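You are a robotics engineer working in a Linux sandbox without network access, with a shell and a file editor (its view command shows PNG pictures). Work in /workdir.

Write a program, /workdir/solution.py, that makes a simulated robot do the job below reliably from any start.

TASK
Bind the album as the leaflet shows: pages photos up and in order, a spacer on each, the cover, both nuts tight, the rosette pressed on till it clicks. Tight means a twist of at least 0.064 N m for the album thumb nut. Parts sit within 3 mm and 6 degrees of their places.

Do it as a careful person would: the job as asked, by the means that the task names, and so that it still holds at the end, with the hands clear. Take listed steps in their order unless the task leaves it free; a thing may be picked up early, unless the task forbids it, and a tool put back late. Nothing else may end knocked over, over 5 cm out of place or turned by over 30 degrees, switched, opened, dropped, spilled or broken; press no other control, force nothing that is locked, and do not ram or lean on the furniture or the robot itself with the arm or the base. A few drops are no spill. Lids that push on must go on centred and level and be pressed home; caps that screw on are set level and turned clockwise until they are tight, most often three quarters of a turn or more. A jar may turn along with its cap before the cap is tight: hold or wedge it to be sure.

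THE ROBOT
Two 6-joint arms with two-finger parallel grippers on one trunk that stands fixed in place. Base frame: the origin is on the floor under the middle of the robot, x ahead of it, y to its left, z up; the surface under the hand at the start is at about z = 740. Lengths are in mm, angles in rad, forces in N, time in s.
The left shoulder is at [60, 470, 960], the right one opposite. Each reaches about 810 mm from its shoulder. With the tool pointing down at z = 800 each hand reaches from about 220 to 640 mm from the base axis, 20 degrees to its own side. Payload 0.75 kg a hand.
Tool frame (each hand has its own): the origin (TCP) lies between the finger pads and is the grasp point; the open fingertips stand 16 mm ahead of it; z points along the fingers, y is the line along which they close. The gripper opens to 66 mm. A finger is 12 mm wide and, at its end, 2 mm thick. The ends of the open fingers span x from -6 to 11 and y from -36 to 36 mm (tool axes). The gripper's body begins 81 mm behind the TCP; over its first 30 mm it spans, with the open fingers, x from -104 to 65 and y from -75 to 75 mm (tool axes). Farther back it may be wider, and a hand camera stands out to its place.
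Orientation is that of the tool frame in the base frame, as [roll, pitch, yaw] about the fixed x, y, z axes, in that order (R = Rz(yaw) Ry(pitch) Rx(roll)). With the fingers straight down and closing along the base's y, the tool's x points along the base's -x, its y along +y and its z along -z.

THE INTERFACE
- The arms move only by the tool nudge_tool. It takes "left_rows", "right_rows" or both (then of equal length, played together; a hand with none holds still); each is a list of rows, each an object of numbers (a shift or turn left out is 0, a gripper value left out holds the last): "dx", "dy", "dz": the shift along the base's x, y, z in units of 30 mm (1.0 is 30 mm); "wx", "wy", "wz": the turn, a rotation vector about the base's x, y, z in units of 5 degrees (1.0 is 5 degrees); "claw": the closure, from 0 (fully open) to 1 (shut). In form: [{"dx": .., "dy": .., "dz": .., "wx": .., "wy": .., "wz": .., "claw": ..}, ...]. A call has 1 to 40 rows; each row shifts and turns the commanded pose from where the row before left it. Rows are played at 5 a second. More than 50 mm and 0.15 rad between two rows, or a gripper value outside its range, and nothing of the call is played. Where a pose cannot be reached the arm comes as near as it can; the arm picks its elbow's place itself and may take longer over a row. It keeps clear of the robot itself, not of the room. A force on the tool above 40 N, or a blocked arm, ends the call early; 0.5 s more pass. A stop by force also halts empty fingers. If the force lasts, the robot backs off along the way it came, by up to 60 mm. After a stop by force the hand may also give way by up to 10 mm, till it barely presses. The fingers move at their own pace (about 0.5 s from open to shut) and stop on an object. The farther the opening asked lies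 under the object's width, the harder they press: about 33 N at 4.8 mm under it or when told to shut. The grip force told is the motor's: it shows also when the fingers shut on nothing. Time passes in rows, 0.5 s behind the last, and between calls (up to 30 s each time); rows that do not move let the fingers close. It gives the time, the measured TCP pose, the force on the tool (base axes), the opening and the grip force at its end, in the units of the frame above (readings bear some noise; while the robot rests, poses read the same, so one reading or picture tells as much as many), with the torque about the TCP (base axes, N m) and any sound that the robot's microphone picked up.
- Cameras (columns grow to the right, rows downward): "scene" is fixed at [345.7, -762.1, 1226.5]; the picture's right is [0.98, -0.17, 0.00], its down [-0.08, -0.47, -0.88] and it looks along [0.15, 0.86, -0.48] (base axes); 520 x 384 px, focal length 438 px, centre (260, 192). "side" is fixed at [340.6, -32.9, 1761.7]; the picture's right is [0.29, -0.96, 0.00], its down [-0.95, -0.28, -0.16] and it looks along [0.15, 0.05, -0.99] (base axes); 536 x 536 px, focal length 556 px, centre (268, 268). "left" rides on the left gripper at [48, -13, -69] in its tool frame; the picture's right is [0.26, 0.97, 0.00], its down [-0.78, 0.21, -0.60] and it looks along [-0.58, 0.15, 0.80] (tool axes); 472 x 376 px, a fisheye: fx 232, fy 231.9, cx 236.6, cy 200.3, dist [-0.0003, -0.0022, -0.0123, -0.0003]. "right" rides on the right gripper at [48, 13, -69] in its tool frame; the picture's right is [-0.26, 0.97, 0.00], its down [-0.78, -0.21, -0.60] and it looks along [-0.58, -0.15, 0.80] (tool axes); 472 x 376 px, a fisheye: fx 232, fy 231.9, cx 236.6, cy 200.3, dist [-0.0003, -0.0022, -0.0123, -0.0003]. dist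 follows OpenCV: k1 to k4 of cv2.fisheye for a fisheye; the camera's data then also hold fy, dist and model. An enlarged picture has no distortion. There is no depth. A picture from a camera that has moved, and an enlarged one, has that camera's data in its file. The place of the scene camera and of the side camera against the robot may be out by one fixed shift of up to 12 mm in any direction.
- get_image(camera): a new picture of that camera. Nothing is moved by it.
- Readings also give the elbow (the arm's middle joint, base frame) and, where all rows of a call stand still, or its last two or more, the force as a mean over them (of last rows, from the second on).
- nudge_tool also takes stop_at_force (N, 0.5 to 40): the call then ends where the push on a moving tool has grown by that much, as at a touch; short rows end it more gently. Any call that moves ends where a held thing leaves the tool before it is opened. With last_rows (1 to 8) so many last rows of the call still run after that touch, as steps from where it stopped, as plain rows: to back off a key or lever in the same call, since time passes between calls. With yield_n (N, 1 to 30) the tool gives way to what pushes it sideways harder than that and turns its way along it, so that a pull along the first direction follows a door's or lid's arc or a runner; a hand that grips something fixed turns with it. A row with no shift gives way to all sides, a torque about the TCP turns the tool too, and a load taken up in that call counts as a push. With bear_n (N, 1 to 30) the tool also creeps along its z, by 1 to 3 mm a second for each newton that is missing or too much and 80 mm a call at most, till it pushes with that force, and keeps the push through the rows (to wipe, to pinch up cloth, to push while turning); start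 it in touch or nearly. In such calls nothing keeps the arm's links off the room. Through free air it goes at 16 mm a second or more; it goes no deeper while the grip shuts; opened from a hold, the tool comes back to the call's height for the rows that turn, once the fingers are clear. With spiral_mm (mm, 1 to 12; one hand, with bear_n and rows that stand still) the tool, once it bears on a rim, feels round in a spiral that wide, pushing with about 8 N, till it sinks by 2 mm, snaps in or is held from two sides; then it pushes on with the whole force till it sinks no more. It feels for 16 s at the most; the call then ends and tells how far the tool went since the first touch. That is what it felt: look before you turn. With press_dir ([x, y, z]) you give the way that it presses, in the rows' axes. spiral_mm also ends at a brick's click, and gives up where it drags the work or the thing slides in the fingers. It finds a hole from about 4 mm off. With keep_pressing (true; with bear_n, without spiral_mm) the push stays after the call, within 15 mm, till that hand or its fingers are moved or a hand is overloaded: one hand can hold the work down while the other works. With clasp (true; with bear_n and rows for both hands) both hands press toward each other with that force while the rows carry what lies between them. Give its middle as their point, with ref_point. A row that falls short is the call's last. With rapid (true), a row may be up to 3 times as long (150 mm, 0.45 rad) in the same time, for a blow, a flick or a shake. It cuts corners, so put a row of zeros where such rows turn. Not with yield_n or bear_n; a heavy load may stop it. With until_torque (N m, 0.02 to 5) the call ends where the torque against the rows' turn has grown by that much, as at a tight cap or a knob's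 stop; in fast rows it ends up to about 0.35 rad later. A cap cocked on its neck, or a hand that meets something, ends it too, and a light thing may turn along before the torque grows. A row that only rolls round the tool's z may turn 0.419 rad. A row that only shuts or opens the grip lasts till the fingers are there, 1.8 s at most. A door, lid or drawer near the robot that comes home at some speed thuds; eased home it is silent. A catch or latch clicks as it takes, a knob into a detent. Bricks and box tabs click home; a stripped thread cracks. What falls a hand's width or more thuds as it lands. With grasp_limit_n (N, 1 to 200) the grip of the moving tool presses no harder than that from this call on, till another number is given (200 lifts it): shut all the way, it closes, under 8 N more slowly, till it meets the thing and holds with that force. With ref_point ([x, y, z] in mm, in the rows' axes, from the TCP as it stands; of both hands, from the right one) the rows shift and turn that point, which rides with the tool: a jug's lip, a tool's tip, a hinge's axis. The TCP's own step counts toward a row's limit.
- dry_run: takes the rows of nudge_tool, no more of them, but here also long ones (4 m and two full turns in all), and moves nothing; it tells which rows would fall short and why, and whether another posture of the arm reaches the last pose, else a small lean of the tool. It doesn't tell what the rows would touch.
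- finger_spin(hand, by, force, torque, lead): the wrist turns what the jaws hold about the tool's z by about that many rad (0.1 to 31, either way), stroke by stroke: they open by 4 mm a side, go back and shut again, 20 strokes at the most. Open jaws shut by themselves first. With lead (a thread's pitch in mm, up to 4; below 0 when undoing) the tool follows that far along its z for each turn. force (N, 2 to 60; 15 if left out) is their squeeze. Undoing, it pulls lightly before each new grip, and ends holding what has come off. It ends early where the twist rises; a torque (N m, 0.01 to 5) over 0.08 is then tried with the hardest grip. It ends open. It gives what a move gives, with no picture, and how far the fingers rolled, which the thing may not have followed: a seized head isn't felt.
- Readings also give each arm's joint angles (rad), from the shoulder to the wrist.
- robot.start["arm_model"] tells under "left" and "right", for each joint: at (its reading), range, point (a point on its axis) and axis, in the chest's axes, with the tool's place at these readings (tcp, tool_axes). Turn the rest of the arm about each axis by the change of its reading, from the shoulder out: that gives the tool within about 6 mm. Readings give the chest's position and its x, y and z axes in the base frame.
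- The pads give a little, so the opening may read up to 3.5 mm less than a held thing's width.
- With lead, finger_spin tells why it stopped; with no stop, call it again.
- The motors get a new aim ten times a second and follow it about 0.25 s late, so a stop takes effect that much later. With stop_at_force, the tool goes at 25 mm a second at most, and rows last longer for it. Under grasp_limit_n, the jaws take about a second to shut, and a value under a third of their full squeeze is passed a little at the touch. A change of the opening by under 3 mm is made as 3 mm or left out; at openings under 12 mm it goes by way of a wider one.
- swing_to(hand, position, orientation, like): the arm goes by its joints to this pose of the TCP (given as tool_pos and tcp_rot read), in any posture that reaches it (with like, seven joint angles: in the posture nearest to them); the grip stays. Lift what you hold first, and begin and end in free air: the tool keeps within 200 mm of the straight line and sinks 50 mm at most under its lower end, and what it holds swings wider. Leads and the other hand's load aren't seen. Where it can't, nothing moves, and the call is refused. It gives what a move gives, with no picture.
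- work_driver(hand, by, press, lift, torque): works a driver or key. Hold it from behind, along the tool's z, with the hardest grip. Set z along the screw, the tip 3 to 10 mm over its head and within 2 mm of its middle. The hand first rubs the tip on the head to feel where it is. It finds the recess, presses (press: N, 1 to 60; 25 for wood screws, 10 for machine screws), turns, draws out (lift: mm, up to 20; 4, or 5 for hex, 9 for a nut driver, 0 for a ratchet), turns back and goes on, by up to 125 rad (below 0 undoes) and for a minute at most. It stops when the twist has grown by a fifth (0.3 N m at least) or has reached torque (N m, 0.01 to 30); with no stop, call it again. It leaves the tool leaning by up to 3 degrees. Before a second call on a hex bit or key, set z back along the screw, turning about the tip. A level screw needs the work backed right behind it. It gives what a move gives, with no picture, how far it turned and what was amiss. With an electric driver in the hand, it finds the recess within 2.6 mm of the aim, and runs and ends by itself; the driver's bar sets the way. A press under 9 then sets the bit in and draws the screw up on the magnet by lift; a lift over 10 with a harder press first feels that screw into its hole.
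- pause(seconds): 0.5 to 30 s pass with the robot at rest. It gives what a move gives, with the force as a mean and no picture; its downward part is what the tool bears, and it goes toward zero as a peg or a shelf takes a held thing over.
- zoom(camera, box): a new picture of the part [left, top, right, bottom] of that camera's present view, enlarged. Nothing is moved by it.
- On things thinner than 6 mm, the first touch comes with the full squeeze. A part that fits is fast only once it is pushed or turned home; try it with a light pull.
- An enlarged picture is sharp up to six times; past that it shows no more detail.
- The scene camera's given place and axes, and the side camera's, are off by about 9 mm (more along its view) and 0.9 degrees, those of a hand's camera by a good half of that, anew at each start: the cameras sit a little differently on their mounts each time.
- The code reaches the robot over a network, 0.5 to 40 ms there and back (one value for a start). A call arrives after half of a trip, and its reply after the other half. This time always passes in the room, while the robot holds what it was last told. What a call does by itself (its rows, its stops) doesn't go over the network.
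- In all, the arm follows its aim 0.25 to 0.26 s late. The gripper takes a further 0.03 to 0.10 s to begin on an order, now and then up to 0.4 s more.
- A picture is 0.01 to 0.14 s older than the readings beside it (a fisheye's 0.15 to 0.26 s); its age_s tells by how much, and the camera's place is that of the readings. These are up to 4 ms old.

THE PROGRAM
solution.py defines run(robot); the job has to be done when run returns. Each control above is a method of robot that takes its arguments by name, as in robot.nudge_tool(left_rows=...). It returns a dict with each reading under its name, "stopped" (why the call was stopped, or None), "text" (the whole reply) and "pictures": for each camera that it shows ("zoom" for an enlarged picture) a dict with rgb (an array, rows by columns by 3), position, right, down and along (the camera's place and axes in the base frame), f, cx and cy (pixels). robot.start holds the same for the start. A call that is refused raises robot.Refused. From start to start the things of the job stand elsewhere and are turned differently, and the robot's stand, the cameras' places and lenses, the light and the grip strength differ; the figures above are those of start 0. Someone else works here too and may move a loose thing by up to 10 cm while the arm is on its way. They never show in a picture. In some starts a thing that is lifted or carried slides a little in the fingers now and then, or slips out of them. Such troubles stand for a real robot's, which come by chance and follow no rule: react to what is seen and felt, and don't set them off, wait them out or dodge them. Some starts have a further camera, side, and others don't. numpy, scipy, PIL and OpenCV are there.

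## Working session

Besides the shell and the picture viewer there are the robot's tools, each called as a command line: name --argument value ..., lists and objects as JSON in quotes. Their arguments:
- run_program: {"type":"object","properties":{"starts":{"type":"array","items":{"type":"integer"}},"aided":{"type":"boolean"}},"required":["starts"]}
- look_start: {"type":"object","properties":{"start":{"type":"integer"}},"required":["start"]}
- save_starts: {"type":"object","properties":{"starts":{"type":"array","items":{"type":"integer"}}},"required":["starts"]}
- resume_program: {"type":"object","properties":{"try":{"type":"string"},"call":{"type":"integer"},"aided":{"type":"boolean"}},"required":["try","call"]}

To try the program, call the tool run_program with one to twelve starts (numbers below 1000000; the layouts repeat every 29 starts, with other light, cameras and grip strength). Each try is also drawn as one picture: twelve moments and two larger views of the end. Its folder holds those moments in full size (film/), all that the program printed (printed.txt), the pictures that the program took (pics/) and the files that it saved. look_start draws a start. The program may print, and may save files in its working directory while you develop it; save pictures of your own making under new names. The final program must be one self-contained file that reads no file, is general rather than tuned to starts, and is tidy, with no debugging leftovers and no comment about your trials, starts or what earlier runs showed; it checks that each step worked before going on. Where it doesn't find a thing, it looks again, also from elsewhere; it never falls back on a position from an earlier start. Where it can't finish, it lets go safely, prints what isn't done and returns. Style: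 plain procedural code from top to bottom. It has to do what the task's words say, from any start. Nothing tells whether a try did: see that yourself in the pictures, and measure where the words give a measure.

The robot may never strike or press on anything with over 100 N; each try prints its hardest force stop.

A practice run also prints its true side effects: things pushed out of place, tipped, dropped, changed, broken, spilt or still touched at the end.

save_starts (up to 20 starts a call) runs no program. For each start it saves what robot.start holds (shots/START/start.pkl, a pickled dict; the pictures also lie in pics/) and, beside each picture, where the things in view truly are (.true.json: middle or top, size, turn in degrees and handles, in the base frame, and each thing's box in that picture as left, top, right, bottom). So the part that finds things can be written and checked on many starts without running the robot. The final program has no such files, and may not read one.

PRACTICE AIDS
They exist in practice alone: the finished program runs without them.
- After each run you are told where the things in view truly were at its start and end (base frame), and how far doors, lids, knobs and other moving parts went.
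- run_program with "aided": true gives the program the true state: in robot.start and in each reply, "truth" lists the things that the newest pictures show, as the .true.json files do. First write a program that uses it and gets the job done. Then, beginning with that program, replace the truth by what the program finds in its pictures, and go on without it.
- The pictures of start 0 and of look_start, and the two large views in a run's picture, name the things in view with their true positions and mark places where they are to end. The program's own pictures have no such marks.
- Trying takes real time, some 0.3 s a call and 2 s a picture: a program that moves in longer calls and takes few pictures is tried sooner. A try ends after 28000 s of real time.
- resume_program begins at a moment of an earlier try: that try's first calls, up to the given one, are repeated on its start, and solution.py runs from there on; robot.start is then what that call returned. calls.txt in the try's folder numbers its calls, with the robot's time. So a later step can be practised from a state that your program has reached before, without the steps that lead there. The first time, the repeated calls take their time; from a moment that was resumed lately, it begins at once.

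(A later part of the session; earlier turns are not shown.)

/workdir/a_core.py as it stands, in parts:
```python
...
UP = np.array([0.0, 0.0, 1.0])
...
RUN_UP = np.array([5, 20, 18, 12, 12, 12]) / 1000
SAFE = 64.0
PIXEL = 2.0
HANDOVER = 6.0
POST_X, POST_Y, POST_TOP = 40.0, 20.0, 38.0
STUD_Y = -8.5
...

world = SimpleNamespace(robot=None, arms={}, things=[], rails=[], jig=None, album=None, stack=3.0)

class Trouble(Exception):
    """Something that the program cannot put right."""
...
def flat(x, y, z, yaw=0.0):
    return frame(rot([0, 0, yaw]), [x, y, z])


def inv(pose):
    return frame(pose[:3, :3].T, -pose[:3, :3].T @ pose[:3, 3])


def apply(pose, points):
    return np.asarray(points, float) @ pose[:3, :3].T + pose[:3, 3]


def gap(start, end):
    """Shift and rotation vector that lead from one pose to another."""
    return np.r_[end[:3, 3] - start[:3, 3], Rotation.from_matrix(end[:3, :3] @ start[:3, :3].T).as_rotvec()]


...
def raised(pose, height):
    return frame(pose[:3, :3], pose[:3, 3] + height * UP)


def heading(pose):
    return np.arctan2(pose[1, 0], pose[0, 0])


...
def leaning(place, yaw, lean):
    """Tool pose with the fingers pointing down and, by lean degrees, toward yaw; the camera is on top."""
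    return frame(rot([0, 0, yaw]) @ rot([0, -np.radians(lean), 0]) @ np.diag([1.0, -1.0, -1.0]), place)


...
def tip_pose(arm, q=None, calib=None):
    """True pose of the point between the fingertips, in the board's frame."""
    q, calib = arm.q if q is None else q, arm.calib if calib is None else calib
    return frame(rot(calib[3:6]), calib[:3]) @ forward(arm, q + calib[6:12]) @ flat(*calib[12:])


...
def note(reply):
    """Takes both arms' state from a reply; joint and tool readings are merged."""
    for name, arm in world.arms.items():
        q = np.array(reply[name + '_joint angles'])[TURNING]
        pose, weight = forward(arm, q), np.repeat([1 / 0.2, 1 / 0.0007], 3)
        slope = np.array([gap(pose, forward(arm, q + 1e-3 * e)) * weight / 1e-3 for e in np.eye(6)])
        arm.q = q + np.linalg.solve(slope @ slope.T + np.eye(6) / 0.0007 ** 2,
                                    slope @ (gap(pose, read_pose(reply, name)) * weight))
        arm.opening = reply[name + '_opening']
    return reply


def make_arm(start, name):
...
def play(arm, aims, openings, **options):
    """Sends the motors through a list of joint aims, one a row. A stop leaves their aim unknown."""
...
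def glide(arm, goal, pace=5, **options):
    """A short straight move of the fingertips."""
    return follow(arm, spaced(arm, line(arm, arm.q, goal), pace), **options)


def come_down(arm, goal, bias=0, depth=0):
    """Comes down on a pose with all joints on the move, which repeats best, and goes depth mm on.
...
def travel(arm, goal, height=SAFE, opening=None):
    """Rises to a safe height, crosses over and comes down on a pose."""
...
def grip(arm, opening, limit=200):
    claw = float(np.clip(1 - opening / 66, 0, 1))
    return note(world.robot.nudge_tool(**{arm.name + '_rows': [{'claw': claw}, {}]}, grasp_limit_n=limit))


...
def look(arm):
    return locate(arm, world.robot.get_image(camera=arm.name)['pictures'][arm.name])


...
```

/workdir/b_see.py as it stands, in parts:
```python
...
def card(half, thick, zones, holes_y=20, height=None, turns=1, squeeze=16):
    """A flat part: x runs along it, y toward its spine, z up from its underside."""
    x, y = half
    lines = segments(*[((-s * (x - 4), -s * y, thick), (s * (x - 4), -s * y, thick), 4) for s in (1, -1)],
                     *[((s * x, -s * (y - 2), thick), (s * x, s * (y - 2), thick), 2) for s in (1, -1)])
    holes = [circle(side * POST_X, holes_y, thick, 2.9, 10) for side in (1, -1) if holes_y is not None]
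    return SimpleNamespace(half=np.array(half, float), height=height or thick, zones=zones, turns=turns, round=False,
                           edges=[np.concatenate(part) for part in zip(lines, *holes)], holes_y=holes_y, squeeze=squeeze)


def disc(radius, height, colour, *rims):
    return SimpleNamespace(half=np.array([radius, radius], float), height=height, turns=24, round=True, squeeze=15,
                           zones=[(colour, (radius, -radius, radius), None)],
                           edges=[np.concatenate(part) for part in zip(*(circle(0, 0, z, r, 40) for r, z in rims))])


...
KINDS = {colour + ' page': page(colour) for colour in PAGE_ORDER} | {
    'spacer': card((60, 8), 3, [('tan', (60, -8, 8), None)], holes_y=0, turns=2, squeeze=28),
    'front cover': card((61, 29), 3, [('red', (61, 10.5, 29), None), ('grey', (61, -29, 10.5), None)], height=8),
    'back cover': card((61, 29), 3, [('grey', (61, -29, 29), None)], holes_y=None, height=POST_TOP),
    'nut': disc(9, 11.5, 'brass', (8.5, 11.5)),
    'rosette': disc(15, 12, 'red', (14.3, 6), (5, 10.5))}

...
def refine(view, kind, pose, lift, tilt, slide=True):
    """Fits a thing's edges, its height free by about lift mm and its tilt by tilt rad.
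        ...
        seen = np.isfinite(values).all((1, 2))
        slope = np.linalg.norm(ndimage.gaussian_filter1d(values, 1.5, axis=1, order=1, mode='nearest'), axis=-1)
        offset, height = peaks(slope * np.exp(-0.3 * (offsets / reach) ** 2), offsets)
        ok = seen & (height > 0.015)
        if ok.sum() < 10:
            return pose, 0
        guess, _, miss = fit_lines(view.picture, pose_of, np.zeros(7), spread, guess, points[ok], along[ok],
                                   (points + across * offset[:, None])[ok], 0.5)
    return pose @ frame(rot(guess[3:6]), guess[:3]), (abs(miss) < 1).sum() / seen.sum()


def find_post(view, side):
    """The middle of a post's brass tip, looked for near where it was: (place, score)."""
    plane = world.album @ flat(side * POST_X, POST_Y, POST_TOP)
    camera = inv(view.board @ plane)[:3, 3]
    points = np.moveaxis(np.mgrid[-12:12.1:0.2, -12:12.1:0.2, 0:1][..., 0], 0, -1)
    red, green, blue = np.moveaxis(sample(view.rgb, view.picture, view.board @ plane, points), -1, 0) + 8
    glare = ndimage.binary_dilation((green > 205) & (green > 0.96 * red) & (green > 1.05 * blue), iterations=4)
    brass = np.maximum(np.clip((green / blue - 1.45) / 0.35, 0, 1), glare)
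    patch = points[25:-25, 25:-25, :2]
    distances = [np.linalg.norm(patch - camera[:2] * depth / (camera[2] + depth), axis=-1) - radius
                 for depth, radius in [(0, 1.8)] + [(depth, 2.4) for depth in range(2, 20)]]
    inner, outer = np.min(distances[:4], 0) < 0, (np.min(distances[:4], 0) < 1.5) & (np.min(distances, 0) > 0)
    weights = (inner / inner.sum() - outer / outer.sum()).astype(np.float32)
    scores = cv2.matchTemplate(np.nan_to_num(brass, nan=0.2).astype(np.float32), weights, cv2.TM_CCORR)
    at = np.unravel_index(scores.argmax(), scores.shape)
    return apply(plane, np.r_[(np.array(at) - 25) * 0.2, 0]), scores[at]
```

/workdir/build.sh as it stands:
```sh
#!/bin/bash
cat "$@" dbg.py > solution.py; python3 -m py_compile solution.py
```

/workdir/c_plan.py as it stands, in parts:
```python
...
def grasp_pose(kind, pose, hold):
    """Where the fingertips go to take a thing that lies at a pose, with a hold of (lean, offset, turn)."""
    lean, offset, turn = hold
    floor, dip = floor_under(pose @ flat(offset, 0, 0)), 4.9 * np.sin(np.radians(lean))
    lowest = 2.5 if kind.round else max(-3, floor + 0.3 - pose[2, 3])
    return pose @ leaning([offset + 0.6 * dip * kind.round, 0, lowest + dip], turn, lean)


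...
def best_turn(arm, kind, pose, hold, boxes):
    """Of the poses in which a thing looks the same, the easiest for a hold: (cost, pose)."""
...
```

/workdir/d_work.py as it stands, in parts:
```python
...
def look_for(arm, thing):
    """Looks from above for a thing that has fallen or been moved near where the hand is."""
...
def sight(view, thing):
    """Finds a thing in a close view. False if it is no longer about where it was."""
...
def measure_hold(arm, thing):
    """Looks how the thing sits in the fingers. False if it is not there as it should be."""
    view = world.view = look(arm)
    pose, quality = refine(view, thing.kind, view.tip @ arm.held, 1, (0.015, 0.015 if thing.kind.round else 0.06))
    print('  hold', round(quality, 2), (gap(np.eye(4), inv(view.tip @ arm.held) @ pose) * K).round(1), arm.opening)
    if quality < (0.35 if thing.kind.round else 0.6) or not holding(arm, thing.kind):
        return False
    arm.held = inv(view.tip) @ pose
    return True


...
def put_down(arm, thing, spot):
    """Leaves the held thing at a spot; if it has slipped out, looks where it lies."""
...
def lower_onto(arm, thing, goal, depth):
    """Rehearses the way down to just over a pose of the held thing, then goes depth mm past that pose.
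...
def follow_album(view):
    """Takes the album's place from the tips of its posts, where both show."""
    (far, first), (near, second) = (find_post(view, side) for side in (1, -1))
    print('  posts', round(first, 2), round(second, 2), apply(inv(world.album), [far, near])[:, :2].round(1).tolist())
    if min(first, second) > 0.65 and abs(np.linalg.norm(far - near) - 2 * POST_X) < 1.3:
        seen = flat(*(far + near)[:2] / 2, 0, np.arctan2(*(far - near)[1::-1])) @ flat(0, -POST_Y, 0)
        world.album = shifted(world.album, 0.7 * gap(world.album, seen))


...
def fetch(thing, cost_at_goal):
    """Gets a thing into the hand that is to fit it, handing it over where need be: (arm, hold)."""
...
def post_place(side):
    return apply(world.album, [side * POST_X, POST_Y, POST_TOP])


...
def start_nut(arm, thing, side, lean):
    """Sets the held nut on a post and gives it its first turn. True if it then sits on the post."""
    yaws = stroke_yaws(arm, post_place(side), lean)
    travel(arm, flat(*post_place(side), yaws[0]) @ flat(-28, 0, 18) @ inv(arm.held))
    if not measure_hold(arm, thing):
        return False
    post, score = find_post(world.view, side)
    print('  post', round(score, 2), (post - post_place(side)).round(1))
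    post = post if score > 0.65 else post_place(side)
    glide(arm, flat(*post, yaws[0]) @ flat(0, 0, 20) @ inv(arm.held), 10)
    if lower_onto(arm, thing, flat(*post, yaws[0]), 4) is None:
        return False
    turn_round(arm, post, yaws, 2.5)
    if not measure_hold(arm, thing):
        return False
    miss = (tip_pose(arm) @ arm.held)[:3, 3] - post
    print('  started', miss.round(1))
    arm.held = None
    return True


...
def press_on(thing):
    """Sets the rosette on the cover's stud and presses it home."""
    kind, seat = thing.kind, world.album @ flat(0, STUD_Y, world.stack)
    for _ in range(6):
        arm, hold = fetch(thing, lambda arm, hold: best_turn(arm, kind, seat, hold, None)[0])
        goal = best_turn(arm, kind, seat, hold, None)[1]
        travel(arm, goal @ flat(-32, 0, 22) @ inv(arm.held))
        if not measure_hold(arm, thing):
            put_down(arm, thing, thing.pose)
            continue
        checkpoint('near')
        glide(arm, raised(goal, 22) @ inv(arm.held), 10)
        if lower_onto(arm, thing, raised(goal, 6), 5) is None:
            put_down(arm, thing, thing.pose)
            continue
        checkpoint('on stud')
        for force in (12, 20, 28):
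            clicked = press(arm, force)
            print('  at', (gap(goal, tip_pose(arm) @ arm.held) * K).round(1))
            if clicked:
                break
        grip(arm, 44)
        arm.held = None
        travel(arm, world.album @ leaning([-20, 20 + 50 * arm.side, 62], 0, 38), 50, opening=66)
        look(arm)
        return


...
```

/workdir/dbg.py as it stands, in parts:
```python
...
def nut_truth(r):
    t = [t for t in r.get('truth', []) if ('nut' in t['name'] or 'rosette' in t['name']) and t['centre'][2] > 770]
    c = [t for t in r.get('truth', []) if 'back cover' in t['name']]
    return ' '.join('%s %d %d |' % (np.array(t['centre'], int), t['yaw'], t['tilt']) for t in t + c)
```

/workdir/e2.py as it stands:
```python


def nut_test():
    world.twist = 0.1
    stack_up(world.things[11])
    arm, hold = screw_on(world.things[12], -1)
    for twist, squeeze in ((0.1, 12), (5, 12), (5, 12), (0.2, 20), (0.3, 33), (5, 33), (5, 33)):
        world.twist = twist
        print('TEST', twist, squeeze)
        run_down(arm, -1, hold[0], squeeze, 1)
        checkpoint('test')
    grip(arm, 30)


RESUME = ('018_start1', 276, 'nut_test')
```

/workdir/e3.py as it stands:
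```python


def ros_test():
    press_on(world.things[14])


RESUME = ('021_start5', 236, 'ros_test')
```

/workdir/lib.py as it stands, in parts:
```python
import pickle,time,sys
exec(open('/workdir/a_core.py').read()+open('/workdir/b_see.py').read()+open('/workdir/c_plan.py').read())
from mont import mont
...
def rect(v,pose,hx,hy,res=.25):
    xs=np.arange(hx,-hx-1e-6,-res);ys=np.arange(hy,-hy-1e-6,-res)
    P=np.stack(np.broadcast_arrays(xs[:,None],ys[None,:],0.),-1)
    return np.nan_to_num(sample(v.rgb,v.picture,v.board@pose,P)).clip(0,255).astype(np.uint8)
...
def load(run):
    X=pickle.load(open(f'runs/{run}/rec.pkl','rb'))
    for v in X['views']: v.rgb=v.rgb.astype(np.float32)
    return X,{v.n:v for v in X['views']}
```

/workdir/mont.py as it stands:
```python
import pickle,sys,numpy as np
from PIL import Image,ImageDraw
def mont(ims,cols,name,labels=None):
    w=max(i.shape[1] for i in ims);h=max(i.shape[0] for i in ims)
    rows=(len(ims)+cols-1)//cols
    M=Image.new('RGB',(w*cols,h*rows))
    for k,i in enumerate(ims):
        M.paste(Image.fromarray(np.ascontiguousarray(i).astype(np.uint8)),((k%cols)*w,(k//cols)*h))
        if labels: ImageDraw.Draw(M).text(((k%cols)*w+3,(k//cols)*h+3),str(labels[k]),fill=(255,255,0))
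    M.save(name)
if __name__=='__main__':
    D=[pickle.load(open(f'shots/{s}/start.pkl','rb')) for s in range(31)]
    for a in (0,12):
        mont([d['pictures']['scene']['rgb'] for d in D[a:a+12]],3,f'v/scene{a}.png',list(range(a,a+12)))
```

View /workdir/v/a.png

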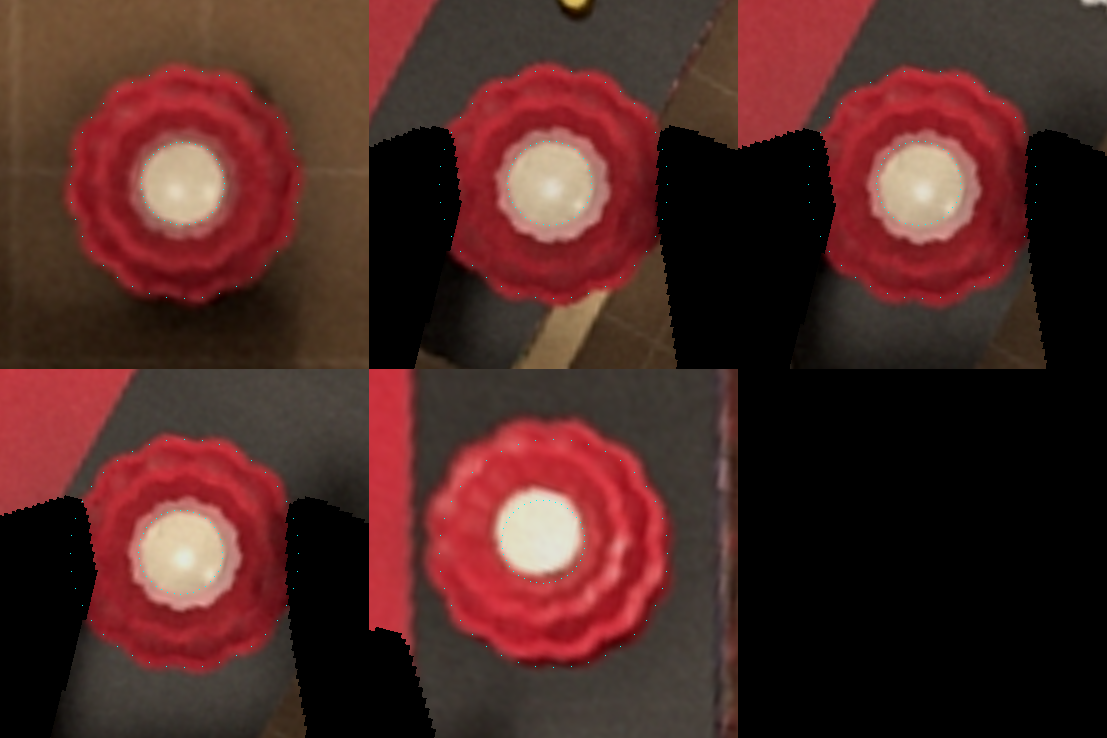

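```bash
cd /workdir; python3 - <<'E'
s=open('b_see.py').read()
s=s.replace('''def find_post(view, side):
    """The middle of a post's brass tip, looked for near where it was: (place, score)."""
    plane = world.album @ flat(side * POST_X, POST_Y, POST_TOP)
''','''def find_brass(view, place):
    """The middle of the tip of a post or of the stud, looked for near a place: (place, score)."""
    plane = flat(*place)
''').replace("(5, 10.5)","(5.3, 10.5)")
open('b_see.py','w').write(s)
s=open('d_work.py').read()
s=s.replace("find_post(view, side) for side","find_brass(view, post_place(side)) for side").replace("find_post(world.view, side)","find_brass(world.view, post_place(side))")
s=s.replace("pose, quality = refine(view, thing.kind, view.tip @ arm.held, 1, (0.015, 0.015 if thing.kind.round else 0.06))",
 "freedom = (0.3, 0.015) if thing.kind.round else (1, (0.015, 0.06))\n    pose, quality = refine(view, thing.kind, view.tip @ arm.held, *freedom)")
def swap(name, new):
    global s
    a=s.index('def '+name+'('); b=s.find('\n\n\n',a)
    s=s[:a]+new.strip('\n')+(s[b:] if b>0 else '\n')
swap('press','''
def press(arm):
    """Bears straight down, harder and harder till a snap is heard, and eases off."""
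    rest, height = arm.aim, tip_pose(arm)[2, 3]
    levers = np.array([height - tip_pose(arm, arm.q + 1e-3 * e)[2, 3] for e in np.eye(6)])
    for force in range(6, 49, 6):
        if world.snapped:
            break
        reply = play(arm, [rest + levers * force / STIFFNESS] * 3, [None] * 3)
        print('  press', force, reply[arm.name + '_force'], tip_pose(arm)[:3, 3].round(1), nut_truth(reply))
        if 'TEST' in globals(): world.snapped = False
        if reply['stopped'] or reply[arm.name + '_force'][2] > 31:
            break
    play(arm, [rest] * 2, [None] * 2)
''')
s=s.replace('''        glide(arm, raised(goal, 22) @ inv(arm.held), 10)
''','''        stud, score = find_brass(world.view, seat[:3, 3] + 5 * UP)
        print('  stud', round(score, 2), (stud - seat[:3, 3]).round(1))
        goal[:2, 3] = stud[:2] if score > 0.65 else seat[:2, 3]
        world.snapped = False
        glide(arm, raised(goal, 22) @ inv(arm.held), 10)
''')
s=s.replace('''        for force in (12, 20, 28):
            clicked = press(arm, force)
            print('  at', (gap(goal, tip_pose(arm) @ arm.held) * K).round(1))
            if clicked:
                break
''','''        press(arm)
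''')
open('d_work.py','w').write(s)
s=open('a_core.py').read()
s=s.replace("SAFE = 64.0\n","STIFFNESS = np.array([43, 265, 227, 10, 37, 10])\nSAFE = 64.0\n")
s=s.replace("stack=3.0)","stack=3.0, snapped=False)")
s=s.replace('''        arm.opening = reply[name + '_opening']
''','''        arm.opening = reply[name + '_opening']
    world.snapped |= any(line.startswith('heard') and ('snap' in line or 'click' in line)
                         for line in reply.get('text', '').splitlines())
''')
open('a_core.py','w').write(s)
E
cat > t27.py <<'E'
from lib import *
from PIL import Image
X,V=load('027_start5')
S=pickle.loads(pickle.load(open('runs/027_start5/states.pkl','rb'))[245])
A=S['album']; print(A[:3,3])
v=V[245]
for z in (35,36):
  p,s=find_brass(v,apply(A,[0,-8.5,z])); print(apply(inv(A),p),s)
for side in (1,-1):
  p,s=find_brass(v,apply(A,[40*side,20,38])); print(apply(inv(A),p),s)
Image.fromarray(rect(v,A@flat(0,-8.5,36),12,12,.05)).save('v/a.png')
E
python3 t27.py; echo "TEST=1" >> e3.py; ./build.sh a_core.py b_see.py c_plan.py d_work.py e3.py
```

```text
[-55.5   -0.28   0.  ]
[ 0.4 -8.1 35. ] 0.8156743
[ 0.2 -8.3 36. ] 0.8256524
[39.4 19.6 38. ] 0.8561748
[-40.2  19.6  38. ] 0.93588847
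```

resume_program --try "021_start5" --call 236 --aided true

```text
start 5: the program ran to its end; ended at 592 s after 27 calls; force stops 1, the hardest at 44 N; side effects: none; picture: runs/028_start5/film.png
truly, at the start (base frame, mm): red album page middle [685.0, 245.0, 755.0], turned -90.0 degrees; spacer strip middle [530.0, -150.0, 754.0], turned -90.0 degrees; cream album page middle [530.0, 155.0, 755.0], turned -90.0 degrees; spacer strip middle [530.0, -198.0, 754.0], turned -90.0 degrees; green album page middle [530.0, 335.0, 755.0], turned -90.0 degrees; spacer strip middle [530.0, -246.0, 754.0], turned -90.0 degrees; pink album page middle [685.0, 155.0, 755.0], turned -90.0 degrees; spacer strip middle [530.0, -294.0, 754.0], turned -90.0 degrees; blue album page middle [530.0, 245.0, 755.0], turned -90.0 degrees; spacer strip middle [530.0, -342.0, 754.0], turned -90.0 degrees; album front cover middle [685.0, -155.0, 757.0], turned -90.0 degrees; album thumb nut middle [499.0, -111.0, 752.0], turned -113.0 degrees; album thumb nut middle [388.0, -344.0, 746.0], turned -33.0 degrees; red rosette middle [659.0, -328.0, 752.0], turned -145.0 degrees; album back cover middle [555.0, 0.0, 765.0], turned -90.0 degrees; brown project board middle [610.0, 0.0, 746.0], turned -90.0 degrees
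truly, at the end (base frame, mm): red album page middle [554.0, -1.0, 751.0], turned -90.0 degrees; cream album page middle [555.0, -1.0, 756.0], turned -89.0 degrees; green album page middle [554.0, -1.0, 761.0], turned -90.0 degrees; pink album page middle [554.0, -1.0, 766.0], turned -90.0 degrees; blue album page middle [554.0, -1.0, 771.0], turned -90.0 degrees; album front cover middle [556.0, 0.0, 778.0], turned -89.0 degrees; album thumb nut middle [499.0, -111.0, 752.0], turned -113.0 degrees; album thumb nut middle [388.0, -344.0, 746.0], turned -33.0 degrees; red rosette middle [562.0, -6.0, 787.0], turned -103.0 degrees; album back cover middle [555.0, 0.0, 765.0], turned -90.0 degrees; brown project board middle [610.0, 0.0, 746.0], turned -90.0 degrees; photo album leaflet middle [885.0, 3.0, 873.0], turned -89.0 degrees
  plan rosette 0.1 right (31, 0, 0) 0.0 None
  locate right 281 0.9 0.1 [  2.6   1.7   6.9  -0.9 -11.5   3.5]
  sight rosette 0.71 [  0.3  -0.2   3.1   2.3 -23.   -0. ]
  pick rosette [ 0.3 -0.4  0.2  1.8  0.2 -0.3] [ 0.4 -0.8  0.3 -3.4 -2.2  1.5] 29.2
  hold 0.61 [ 1.   0.8  0.1 -0.2  1.   0. ] 28.5
CHECKPOINT near call 245
  stud 0.84 [0.4 0.  5. ]
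  above [ 0.2 -1.7  5.2 -5.8 -0.1  1.2]
  hold 0.64 [-0.  -0.2  0.1 -1.   1.3  0. ] 28.5
  hold 0.61 [-0.1  0.1  0.1 -1.5  1.3  0. ] 28.5
  in [ 0.6  0.6 -4.3  0.  -1.4  1.6]
CHECKPOINT on stud call 250
  press 6 [-1.4, -2.0, 4.2] [-55.3  -9.3  35.9] [554 -10 783] -109 1 | [555  -1 765] -90 0 |
  press 12 [4.5, 3.4, 10.7] [-55.8 -10.3  35.1] [553 -11 782] -109 1 | [554  -1 765] -90 0 |
  press 18 [6.5, 5.2, 15.0] [-58.  -11.3  32.8] [553 -11 783] -107 1 | [554  -1 765] -90 0 |
  press 24 [7.3, 5.2, 18.9] [-58.3 -12.   32.5] [553 -11 784] -106 2 | [554  -1 765] -90 1 |
  press 30 [16.2, 14.7, 25.1] [-58.4 -12.2  32.5] [553 -12 784] -106 2 | [554  -1 765] -90 1 |
   [call 256 nudge_tool] stops so far: 1, the hardest at 44 N | stopped in row 3 (right hand): the force on the tool passed its limit at 44 N (the readings are from after the stop); the commanded pose is now the measured one
  press 36 [-3.4, -2.3, 1.8] [-59.2 -12.5  33.5] [553 -12 785] -106 3 | [554  -1 765] -90 1 |
   [call 257 nudge_tool] stops so far: 1, the hardest at 44 N
   [call 258 nudge_tool] stops so far: 1, the hardest at 44 N
   [call 259 nudge_tool] stops so far: 1, the hardest at 44 N
   [call 260 swing_to] stops so far: 1, the hardest at 44 N
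   [call 261 nudge_tool] stops so far: 1, the hardest at 44 N
   [call 262 swing_to] stops so far: 1, the hardest at 44 N
CHECKPOINT press_on rosette call 263
calls 263 real 89
```

```bash
cd /workdir; cat > t28.py <<'E'
from lib import *
for run in sys.argv[1:]:
  X=pickle.load(open(f'runs/{run}/rec.pkl','rb'))
  for i,(k,kw,r) in enumerate(X['rec']):
    if 237+i>=242:
        tr=[(t['name'][-5:],np.array(t['centre'],int).tolist(),int(t['yaw']),t['tilt']) for t in r.get('truth',[]) if 'rosette' in t['name'] or 'front' in t['name']]
        print(237+i,k[:5],r.get('right_tool_pos'),r.get('right_force'),r.get('right_opening'),r.get('right_grasp_force'),tr)
print([t for t in r['truth'] if 'rosette' in t['name'] or 'front' in t['name']])
E
python3 t28.py 027_start5 028_start5
```

```text
242 nudge [648.2, -326.2, 765.9] [0.7, 0.1, 0.1] 29.2 12.5 [('cover', [554, 0, 778], -90, 0), ('sette', [659, -329, 752], -145, 0)]
243 nudge [516.3, -25.4, 816.4] [1.8, 1.6, -0.8] 29.2 12.7 [('cover', [554, 0, 778], -90, 0), ('sette', [527, -24, 804], -115, 0)]
244 swing [516.3, -25.4, 816.5] [0.1, 0.9, -1.2] 29.2 12.7 [('cover', [554, 0, 778], -90, 0), ('sette', [527, -24, 804], -115, 0)]
245 get_i None None None None [('cover', [554, 0, 778], -90, 0), ('sette', [527, -24, 804], -115, 0)]
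246 nudge [544.4, -11.4, 815.2] [4.6, 4.7, -0.4] 29.2 12.3 [('cover', [554, 0, 778], -90, 0), ('sette', [555, -10, 803], -115, 0)]
247 nudge [544.4, -13.3, 805.9] [-2.7, -3.7, 0.1] 28.9 15.6 [('cover', [554, 0, 778], -90, 0), ('sette', [555, -11, 794], -110, 0)]
248 get_i None None None None [('cover', [554, 0, 778], -90, 0), ('sette', [555, -11, 794], -110, 1)]
249 nudge [543.5, -10.4, 796.5] [-7.9, -9.1, 0.1] 28.9 15.5 [('cover', [554, 0, 778], -90, 0), ('sette', [554, -8, 784], -110, 0)]
250 get_i None None None None [('cover', [554, 0, 778], -90, 0), ('sette', [554, -8, 784], -110, 0)]
251 nudge [548.1, -8.5, 791.8] [-13.7, -14.4, 14.0] 28.5 15.6 [('cover', [556, 1, 778], -90, 0), ('sette', [556, -8, 782], -106, 0)]
252 nudge [549.9, -6.7, 791.3] [-13.1, -13.5, 21.5] 28.5 15.3 [('cover', [558, 2, 778], -90, 0), ('sette', [558, -7, 782], -106, 0)]
253 nudge [550.9, -5.8, 791.9] [-7.1, -7.0, 4.8] 28.5 15.5 [('cover', [559, 4, 778], -90, 0), ('sette', [559, -5, 782], -105, 0)]
254 nudge [551.6, -4.3, 793.2] [4.6, 4.5, -0.2] 43.7 0.0 [('cover', [559, 3, 778], -90, 0), ('sette', [559, -6, 783], -105, 0)]
255 nudge [550.6, -4.4, 831.8] [2.2, 2.6, -2.6] 43.7 0.1 [('cover', [558, 3, 778], -90, 0), ('sette', [558, -6, 783], -106, 0)]
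256 swing [549.9, -5.5, 826.2] [-0.3, 0.7, 2.3] 43.7 0.1 [('cover', [558, 3, 778], -90, 0), ('sette', [558, -6, 783], -106, 0)]
257 nudge [518.9, -27.1, 820.3] [-1.5, -1.5, -0.6] 65.5 0.2 [('cover', [558, 3, 778], -90, 0), ('sette', [558, -6, 783], -106, 0)]
258 swing [518.8, -27.1, 820.3] [-1.7, -1.5, -0.9] 65.5 0.1 [('cover', [558, 3, 778], -90, 0), ('sette', [558, -6, 783], -106, 0)]
259 get_i None None None None [('cover', [558, 3, 778], -90, 0), ('sette', [558, -6, 783], -106, 0)]
242 nudge [647.5, -324.1, 765.8] [-1.6, -0.3, -0.4] 29.2 12.5 [('cover', [554, 0, 778], -90, 0), ('sette', [659, -327, 752], -144, 0)]
243 nudge [515.7, -26.0, 817.0] [-2.1, -3.4, -0.9] 28.5 14.8 [('cover', [554, 0, 778], -90, 0), ('sette', [527, -24, 805], -109, 0)]
244 swing [515.6, -25.0, 817.3] [1.5, 3.4, -1.3] 28.5 15.2 [('cover', [554, 0, 778], -90, 0), ('sette', [527, -23, 805], -109, 0)]
245 get_i None None None None [('cover', [554, 0, 778], -90, 0), ('sette', [527, -23, 805], -109, 0)]
246 nudge [543.4, -12.0, 816.5] [-8.0, -6.7, 0.5] 28.5 14.5 [('cover', [554, 0, 778], -90, 0), ('sette', [555, -10, 804], -109, 0)]
247 nudge [544.3, -12.6, 807.0] [-7.1, -8.0, -0.6] 28.5 15.3 [('cover', [554, 0, 778], -90, 0), ('sette', [556, -10, 795], -109, 0)]
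248 get_i None None None None [('cover', [554, 0, 778], -90, 0), ('sette', [556, -10, 795], -109, 0)]
249 nudge [543.9, -11.7, 796.5] [-5.1, -6.9, -0.7] 28.5 15.2 [('cover', [555, 0, 778], -90, 0), ('sette', [555, -9, 784], -109, 0)]
250 get_i None None None None [('cover', [555, 0, 778], -90, 0), ('sette', [555, -9, 784], -109, 0)]
251 nudge [542.8, -12.1, 795.4] [-1.4, -2.0, 4.2] 28.5 15.1 [('cover', [554, -1, 777], -90, 1), ('sette', [554, -10, 783], -109, 1)]
252 nudge [542.4, -12.9, 794.6] [4.5, 3.4, 10.7] 28.5 14.7 [('cover', [554, -1, 777], -90, 1), ('sette', [553, -11, 782], -109, 1)]
253 nudge [540.5, -14.2, 792.3] [6.5, 5.2, 15.0] 28.5 14.8 [('cover', [554, -1, 778], -90, 1), ('sette', [553, -11, 783], -107, 1)]
254 nudge [540.3, -14.9, 792.1] [7.3, 5.2, 18.9] 28.5 15.1 [('cover', [554, -2, 778], -90, 1), ('sette', [553, -11, 784], -106, 2)]
255 nudge [540.3, -15.2, 792.0] [16.2, 14.7, 25.1] 28.5 14.9 [('cover', [553, -2, 778], -90, 2), ('sette', [553, -12, 784], -106, 2)]
256 nudge [539.6, -15.4, 793.1] [-3.4, -2.3, 1.8] 28.5 15.0 [('cover', [554, -2, 778], -90, 2), ('sette', [553, -12, 785], -106, 3)]
257 nudge [545.2, -11.6, 798.0] [-1.4, 0.1, 1.4] 28.5 15.3 [('cover', [556, 0, 778], -89, 0), ('sette', [559, -7, 790], -104, 5)]
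258 nudge [545.7, -10.3, 797.6] [5.2, 5.1, -0.6] 43.7 0.0 [('cover', [556, 0, 778], -89, 0), ('sette', [562, -6, 787], -103, 17)]
259 nudge [545.0, -10.2, 830.8] [8.4, 8.7, -2.0] 43.7 0.0 [('cover', [556, 0, 778], -89, 0), ('sette', [562, -6, 787], -103, 17)]
260 swing [543.9, -11.4, 825.8] [1.7, 1.8, 2.9] 43.7 0.0 [('cover', [556, 0, 778], -89, 0), ('sette', [562, -6, 787], -103, 17)]
261 nudge [518.4, -28.5, 816.1] [-3.4, -4.4, -0.9] 65.5 0.0 [('cover', [556, 0, 778], -89, 0), ('sette', [562, -6, 787], -103, 17)]
262 swing [518.4, -28.4, 816.3] [-2.1, -4.4, 0.0] 65.5 0.1 [('cover', [556, 0, 778], -89, 0), ('sette', [562, -6, 787], -103, 17)]
263 get_i None None None None [('cover', [556, 0, 778], -89, 0), ('sette', [562, -6, 787], -103, 17)]
[{'name': 'album front cover', 'centre': [556.0, 0.0, 778.0], 'size': [58.0, 122.0, 8.0], 'yaw': -89.0, 'tilt': 0, 'foot_top_z': [773.0, 782.0]}, {'name': 'red rosette', 'centre': [562.0, -6.0, 787.0], 'size': [30.0, 30.0, 12.0], 'yaw': -103.0, 'tilt': 17, 'foot_top_z': [775.0, 798.0]}]
```

```bash
cd /workdir; python3 - <<'E'
s=open('d_work.py').read()
def swap(name, new):
    global s
    a=s.index('def '+name+'('); b=s.find('\n\n\n',a)
    s=s[:a]+new.strip('\n')+(s[b:] if b>0 else '\n')
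swap('press','''
def press(arm, seat, lean):
    """Puts two fingertips on the rosette, beside its pearl, and bears down harder and harder till it snaps."""
    tip = seat @ leaning([5, 0, 10 + 4.9 * np.sin(np.radians(lean))], 0, lean)
    glide(arm, raised(tip, 8), 3, opening=13, after=4)
    bias = come_down(arm, raised(tip, 7))
    come_down(arm, raised(tip, 7), bias, 8)
    rest, height = arm.aim, tip_pose(arm)[2, 3]
    print('  touch', (gap(tip, tip_pose(arm)) * K).round(1))
    levers = np.array([height - tip_pose(arm, arm.q + 1e-3 * e)[2, 3] for e in np.eye(6)])
    for force in range(8, 50, 5):
        if world.snapped:
            break
        reply = play(arm, [rest + levers * force / STIFFNESS] * 3, [None] * 3)
        print('  press', force, reply[arm.name + '_force'], (gap(tip, tip_pose(arm)) * K).round(1), nut_truth(reply))
        if 'TEST' in globals(): world.snapped = False
        if reply['stopped'] or np.linalg.norm(reply[arm.name + '_force']) > 33:
            break
    play(arm, [rest] * 2, [None] * 2)
    glide(arm, raised(tip, 22), 8, free=False)
''')
swap('press_on','''
def set_on_stud(arm, thing, seat):
    """Leaves the held rosette on the stud. Returns its pose there, or None if it is not on it."""
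    travel(arm, seat @ flat(-32, 0, 22) @ inv(arm.held))
    if not measure_hold(arm, thing):
        return None
    stud, score = find_brass(world.view, seat[:3, 3] + 5 * UP)
    print('  stud', round(score, 2), (stud - seat[:3, 3]).round(1))
    if score > 0.65:
        seat = flat(*stud[:2], seat[2, 3], heading(seat))
    glide(arm, raised(seat, 22) @ inv(arm.held), 10)
    for _ in range(4):
        reached = lower_onto(arm, thing, raised(seat, 6), 6)
        if reached is None:
            return None
        if world.snapped or reached[2, 3] < -3 and np.linalg.norm(reached[:2, 3]) < 2.5:
            grip(arm, 38)
            arm.held = None
            glide(arm, raised(tip_pose(arm), 14), 4, free=False)
            return seat
        glide(arm, raised(tip_pose(arm), 16))
    return None


def press_on(thing):
    """Sets the rosette on the cover's stud and presses it home."""
    kind, stud = thing.kind, world.album @ flat(0, STUD_Y, world.stack)
    for _ in range(6):
        arm, hold = fetch(thing, lambda arm, hold: best_turn(arm, kind, stud, hold, None)[0])
        world.snapped = False
        seat = set_on_stud(arm, thing, best_turn(arm, kind, stud, hold, None)[1])
        if seat is None:
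            put_down(arm, thing, thing.pose)
            continue
        for _ in range(3):
            if not world.snapped:
                press(arm, seat, hold[0])
            thing.pose = seat
            travel(arm, raised(grasp_pose(kind, seat, hold), 22), 50, opening=66)
            if not sight(look(arm), thing) or np.linalg.norm(gap(seat, thing.pose)[:2]) > 3:
                break
            if world.snapped or 'TEST' in globals():
                thing.bound = True
                return
        look_for(arm, thing)
    raise Trouble('the rosette could not be pressed on')
''')
s=s.replace("    glide(arm, raised(tip, 8), 3, opening=13, after=4)\n","    glide(arm, raised(tip, 12), opening=13)\n")
open('d_work.py','w').write(s)
s=open('a_core.py').read()
s=s.replace("[43, 265, 227, 10, 37, 10]","[43, 265, 227, 10, 70, 10]")
open('a_core.py','w').write(s)
E
./build.sh a_core.py b_see.py c_plan.py d_work.py e3.py
```

```text
(no output)
```

resume_program --try "021_start5" --call 236 --aided true

```text
start 5: the program ran to its end; ended at 606 s after 32 calls; force stops 1, the hardest at 40 N; side effects: none; picture: runs/029_start5/film.png
truly, at the start (base frame, mm): red album page middle [685.0, 245.0, 755.0], turned -90.0 degrees; spacer strip middle [530.0, -150.0, 754.0], turned -90.0 degrees; cream album page middle [530.0, 155.0, 755.0], turned -90.0 degrees; spacer strip middle [530.0, -198.0, 754.0], turned -90.0 degrees; green album page middle [530.0, 335.0, 755.0], turned -90.0 degrees; spacer strip middle [530.0, -246.0, 754.0], turned -90.0 degrees; pink album page middle [685.0, 155.0, 755.0], turned -90.0 degrees; spacer strip middle [530.0, -294.0, 754.0], turned -90.0 degrees; blue album page middle [530.0, 245.0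, 755.0], turned -90.0 degrees; spacer strip middle [530.0, -342.0, 754.0], turned -90.0 degrees; album front cover middle [685.0, -155.0, 757.0], turned -90.0 degrees; album thumb nut middle [499.0, -111.0, 752.0], turned -113.0 degrees; album thumb nut middle [388.0, -344.0, 746.0], turned -33.0 degrees; red rosette middle [659.0, -328.0, 752.0], turned -145.0 degrees; album back cover middle [555.0, 0.0, 765.0], turned -90.0 degrees; brown project board middle [610.0, 0.0, 746.0], turned -90.0 degrees
truly, at the end (base frame, mm): red album page middle [554.0, -1.0, 751.0], turned -90.0 degrees; cream album page middle [555.0, -1.0, 756.0], turned -90.0 degrees; green album page middle [554.0, -1.0, 761.0], turned -90.0 degrees; pink album page middle [554.0, -1.0, 766.0], turned -90.0 degrees; blue album page middle [554.0, -1.0, 771.0], turned -90.0 degrees; album front cover middle [554.0, 0.0, 778.0], turned -90.0 degrees; album thumb nut middle [499.0, -111.0, 752.0], turned -113.0 degrees; album thumb nut middle [388.0, -344.0, 746.0], turned -33.0 degrees; red rosette middle [554.0, -9.0, 783.0], turned -116.0 degrees; album back cover middle [554.0, -1.0, 765.0], turned -90.0 degrees; brown project board middle [610.0, 0.0, 746.0], turned -90.0 degrees; photo album leaflet middle [885.0, 3.0, 873.0], turned -89.0 degrees
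  plan rosette 0.1 right (31, 0, 0) 0.0 None
  locate right 285 0.9 0.09 [ 2.1  1.4  6.6 -0.3 -9.9  2.6]
  sight rosette 0.8 [  0.3  -0.4   4.3 -22.2 -22.7   0. ]
  pick rosette [0.1 0.2 0.2 1.6 1.  3.3] [-0.8  0.6 -0.4  1.9  5.6  1.3] 29.2
  hold 0.54 [ 1.5  0.9  0.1 -0.9 -1.5  0. ] 29.2
  stud 0.76 [0.2 0.  5. ]
  above [-1.  -1.2  5.5 -3.2  2.5 -3. ]
  hold 0.5 [ 0.3 -0.   0.1 -1.1 -0.5  0. ] 29.2
  hold 0.52 [-0.   0.   0.1 -1.2 -0.4  0. ] 29.2
  in [ 0.1  0.5 -5.9 -0.3 -0.6  3.8]
  touch [ 1.   0.4  2.1  3.6 -5.4 -1.9]
  press 8 [2.3, 1.4, 7.2] [-0.7 -0.4  1.2  9.5 15.2 -9.3] [554  -9 783] -114 2 | [555   0 765] -90 0 |
   [call 257 nudge_tool] heard: snap
  press 13 [2.0, 0.3, 12.6] [ -0.9  -0.3   0.6  19.9  23.5 -14.8] [554  -9 782] -115 0 | [555   0 765] -90 0 |
  press 18 [4.2, 1.3, 17.3] [ -0.8  -0.3   0.4  25.1  26.4 -17. ] [554  -9 782] -115 0 | [554   0 765] -90 0 |
  press 23 [2.4, 0.4, 20.8] [ -0.6  -0.5   0.3  33.5  34.1 -23.1] [554  -9 782] -115 0 | [554   0 765] -90 0 |
  press 28 [13.2, 10.3, 27.5] [ -0.4  -0.6  -0.1  43.   43.7 -28.9] [554  -9 782] -116 0 | [554  -1 765] -90 0 |
   [call 261 nudge_tool] stops so far: 1, the hardest at 40 N | stopped in row 3 (right hand): the force on the tool passed its limit at 40 N (the readings are from after the stop); the commanded pose is now the measured one
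  press 33 [-1.9, -2.1, 4.8] [ -0.9  -0.5   1.   45.8  44.9 -32. ] [554  -9 782] -116 0 | [554  -1 765] -90 0 |
   [call 262 nudge_tool] stops so far: 1, the hardest at 40 N
   [call 263 nudge_tool] stops so far: 1, the hardest at 40 N
   [call 264 nudge_tool] stops so far: 1, the hardest at 40 N
   [call 265 swing_to] stops so far: 1, the hardest at 40 N
   [call 266 nudge_tool] stops so far: 1, the hardest at 40 N
   [call 267 swing_to] stops so far: 1, the hardest at 40 N
  sight rosette 0.78 [ -0.6  -0.7   5.2 -43.1 -17.7   0. ]
CHECKPOINT press_on rosette call 268
calls 268 real 101
```

```bash
cd /workdir; python3 - <<'E'
s=open('b_see.py').read()
s=s.replace("holes_y=holes_y, squeeze=squeeze)","holes_y=holes_y, squeeze=squeeze,\n                           slack=1)")
s=s.replace("def disc(radius, height, colour, *rims):","def disc(radius, height, colour, slack, *rims):")
s=s.replace("zones=[(colour, (radius, -radius, radius), None)],","zones=[(colour, (radius, -radius, radius), None)], slack=slack,")
s=s.replace("disc(9, 11.5, 'brass', (8.5, 11.5))","disc(9, 11.5, 'brass', 1, (8.5, 11.5))").replace("disc(15, 12, 'red', (14.3, 6), (5.3, 10.5))","disc(15, 12, 'red', 1.8, (14.7, 6), (5.3, 10.5))")
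s=s.replace("(abs(miss) < 1).sum() / seen.sum()","(abs(miss) < kind.slack).sum() / seen.sum()")
open('b_see.py','w').write(s)
s=open('d_work.py').read()
s=s.replace("for force in range(8, 50, 5):","for force in (8, 13, 18, 22, 26, 29, 32, 35):").replace("np.linalg.norm(reply[arm.name + '_force']) > 33","reply[arm.name + '_force'][2] > 29")
open('d_work.py','w').write(s)
E
cat > t26.py <<'E'
from lib import *
for run in ('027_start5','028_start5','029_start5','021_start5','018_start1','016_start1'):
  X,V=load(run)
  for n,v in V.items():
    for f in v.fits:
        if f[0]=='rosette':
            p,q=refine(v,KINDS['rosette'],f[1],*f[2])
            print(run,n,round(f[3][1],2),f[3][0][:3,3],'->',round(q,2),p[:3,3])
E
python3 t26.py; ./build.sh a_core.py b_see.py c_plan.py d_work.py e2.py
```

```text
027_start5 239 0.95 [  48.91 -327.89    2.97] -> 1.0 [  48.98 -327.7     0.56]
027_start5 245 0.62 [-82.79 -23.51  52.83] -> 0.82 [-82.95 -23.1   52.65]
027_start5 248 0.58 [-55.16 -10.9   43.05] -> 0.88 [-55.46 -10.78  42.96]
027_start5 250 0.62 [-55.65  -8.29  33.96] -> 0.86 [-55.84  -7.9   33.77]
028_start5 239 0.71 [  48.83 -327.78    3.09] -> 1.0 [  48.96 -327.59    0.6 ]
028_start5 245 0.61 [-83.27 -22.71  52.66] -> 0.82 [-83.39 -22.96  52.62]
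028_start5 248 0.64 [-54.7  -10.05  42.22] -> 0.83 [-54.9  -10.23  42.17]
028_start5 250 0.61 [-54.54  -8.18  32.68] -> 0.83 [-54.51  -8.35  32.6 ]
029_start5 239 0.8 [  48.9  -327.97    4.28] -> 1.0 [  48.94 -327.81    1.76]
029_start5 245 0.54 [-81.69 -23.16  53.64] -> 0.8 [-81.79 -23.35  53.59]
029_start5 248 0.5 [-55.8  -10.39  41.7 ] -> 0.77 [-56.19 -10.84  41.7 ]
029_start5 250 0.52 [-55.24  -8.27  31.09] -> 0.74 [-55.57  -8.82  31.07]
029_start5 268 0.78 [-55.92  -9.48  36.24] -> 0.95 [-55.97  -9.21  33.5 ]
021_start5 23 0.83 [ 22.86 232.32   1.54] -> 0.81 [ 23.28 232.34   1.2 ]
021_start5 28 0.56 [  29.23 -139.85   -0.18] -> 0.62 [  30.23 -139.59   -0.35]
021_start5 30 0.98 [  48.58 -328.05    0.99] -> 0.92 [  49.59 -328.02    0.21]
021_start5 32 1.0 [  48.55 -327.59    1.71] -> 1.0 [  49.39 -327.96   -0.06]
016_start1 23 0.81 [ 28.98 260.73  -0.9 ] -> 0.86 [ 29.95 260.84  -1.67]
016_start1 26 0.6 [  29.39 -131.65   -1.22] -> 0.64 [  29.66 -131.32   -1.6 ]
016_start1 30 1.0 [ 129.62 -271.76    1.73] -> 1.0 [ 130.37 -271.64    0.45]
```

resume_program --try "018_start1" --call 276 --aided true

```text
start 1: the program ran to its end; ended at 1181 s after 148 calls; force stops 0; side effects: none; picture: runs/030_start1/film.png
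truly, at the start (base frame, mm): red album page middle [635.0, 295.0, 755.0], turned -90.0 degrees; spacer strip middle [480.0, -100.0, 754.0], turned -90.0 degrees; cream album page middle [480.0, 205.0, 755.0], turned -90.0 degrees; spacer strip middle [480.0, -148.0, 754.0], turned -90.0 degrees; green album page middle [480.0, 385.0, 755.0], turned -90.0 degrees; spacer strip middle [480.0, -196.0, 754.0], turned -90.0 degrees; pink album page middle [635.0, 205.0, 755.0], turned -90.0 degrees; spacer strip middle [480.0, -244.0, 754.0], turned -90.0 degrees; blue album page middle [480.0, 295.0, 755.0], turned -90.0 degrees; spacer strip middle [480.0, -292.0, 754.0], turned -90.0 degrees; album front cover middle [635.0, -105.0, 757.0], turned -90.0 degrees; album thumb nut middle [445.0, -41.0, 752.0], turned -41.0 degrees; album thumb nut middle [428.0, -348.0, 746.0], turned -21.0 degrees; red rosette middle [690.0, -222.0, 752.0], turned -56.0 degrees; album back cover middle [505.0, 50.0, 765.0], turned -90.0 degrees; brown project board middle [560.0, 50.0, 746.0], turned -90.0 degrees
truly, at the end (base frame, mm): red album page middle [507.0, 48.0, 751.0], turned -90.0 degrees; cream album page middle [507.0, 48.0, 756.0], turned -90.0 degrees; green album page middle [507.0, 48.0, 761.0], turned -90.0 degrees; pink album page middle [507.0, 48.0, 766.0], turned -90.0 degrees; blue album page middle [507.0, 48.0, 771.0], turned -90.0 degrees; spacer strip middle [507.0, 68.0, 772.0], turned -90.0 degrees; album front cover middle [507.0, 48.0, 778.0], turned -90.0 degrees; album thumb nut middle [467.0, 68.0, 783.0], turned 46.0 degrees; album thumb nut middle [428.0, -348.0, 746.0], turned -21.0 degrees; red rosette middle [691.0, -223.0, 752.0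], turned -56.0 degrees; album back cover middle [507.0, 48.0, 765.0], turned -90.0 degrees; brown project board middle [561.0, 49.0, 746.0], turned -90.0 degrees; grey basket middle [560.0, -550.0, 780.0], turned 180.0 degrees; red t-shirt middle [569.0, -553.0, 776.0], its own corners (two of the hem, then the upper outer ends) [[565.0, -474.0, 745.0], [573.0, -546.0, 745.0], [471.0, -602.0, 745.0], [646.0, -498.0, 745.0]], the middle of its top edge [547.0, -637.0, 749.0], 20% lying open; photo album leaflet middle [842.0, 38.0, 873.0], turned -90.0 degrees
hut 25 [  3.  -2.  -1. -10.  -9.   2.]   [call 395 nudge_tool] stopped in row 11 (left hand): the held thing left the tool; the commanded pose is now the measured one
   turn -91.0 [  -2.   -3.    7.   -9.   -0. 1053.] 2.0 -0.01 1127.7 [467  68 783] 56 0 | [507  48 765] -90 0 |
CHECKPOINT screw_on nut call 395
TEST 0.1 12
  shut 0 [ 2. -1. -0. -9. -7.  4.]   [call 399 nudge_tool] stopped in row 11 (left hand): the held thing left the tool; the commanded pose is now the measured one
   turn -91.0 [  -2.   -2.    7.  -10.   -0. 1045.] 0.0 0.04 1135.8 [467  69 783] 56 0 | [507  49 765] -90 0 |
CHECKPOINT test call 399
TEST 5 12
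  shut 0 [  2.  -2.  -1. -10. -10.   3.]   [call 403 nudge_tool] stopped in row 11 (left hand): the held thing left the tool; the commanded pose is now the measured one
   turn -91.0 [  -2.   -2.    7.   -7.   -2. 1042.] 0.4 0.02 1143.6 [467  68 783] 56 0 | [507  49 765] -90 0 |
CHECKPOINT test call 403
TEST 5 12
  shut 0 [ 2. -1. -0. -9. -2.  5.]   [call 407 nudge_tool] stopped in row 11 (left hand): the held thing left the tool; the commanded pose is now the measured one
   turn -91.0 [  -1.   -1.    8.   -8.    2. 1048.] 0.0 0.01 1151.4 [467  69 783] 56 0 | [507  49 765] -90 0 |
CHECKPOINT test call 407
TEST 0.2 20
  shut 0 [ 2. -2. -1. -9. -9.  2.]   [call 411 nudge_tool] stopped in row 10 (left hand): the held thing left the tool; the commanded pose is now the measured one
   turn -91.0 [  -2.   -4.    8.   -8.    4. 1136.] 0.0 0.06 1158.8 [467  69 783] 55 0 | [507  49 765] -90 0 |
CHECKPOINT test call 411
TEST 0.3 33
  shut 0 [  1.  -2.   0. -14.  -3.  -1.]   [call 415 nudge_tool] stopped in row 10 (left hand): the held thing left the tool; the commanded pose is now the measured one
   turn -90.0 [ -1.  -3.   8. -13.  -3. 998.] 0.0 0.03 1166.7 [467  68 783] 46 0 | [507  48 765] -90 0 |
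CHECKPOINT test call 415
TEST 5 33
  shut 0 [ 2. -1.  0. -9. -5.  6.]   [call 419 nudge_tool] stopped in row 6 (left hand): the held thing left the tool; the commanded pose is now the measured one
   turn -91.0 [  -2.   -6.   11.  -17.   -2. 1420.] 0.0 0.01 1173.2 [467  69 783] 47 0 | [507  49 765] -90 0 |
CHECKPOINT test call 419
TEST 5 33
  shut 0 [ 1. -2. -0. -8. -1. -1.]   [call 423 nudge_tool] stopped in row 12 (left hand): the held thing left the tool; the commanded pose is now the measured one
   turn -90.0 [ -1.  -5.  11. -11.  -2. 960.] 0.0 0.06 1179.7 [467  68 783] 46 0 | [507  48 765] -90 0 |
CHECKPOINT test call 423
calls 424 real 1374
```

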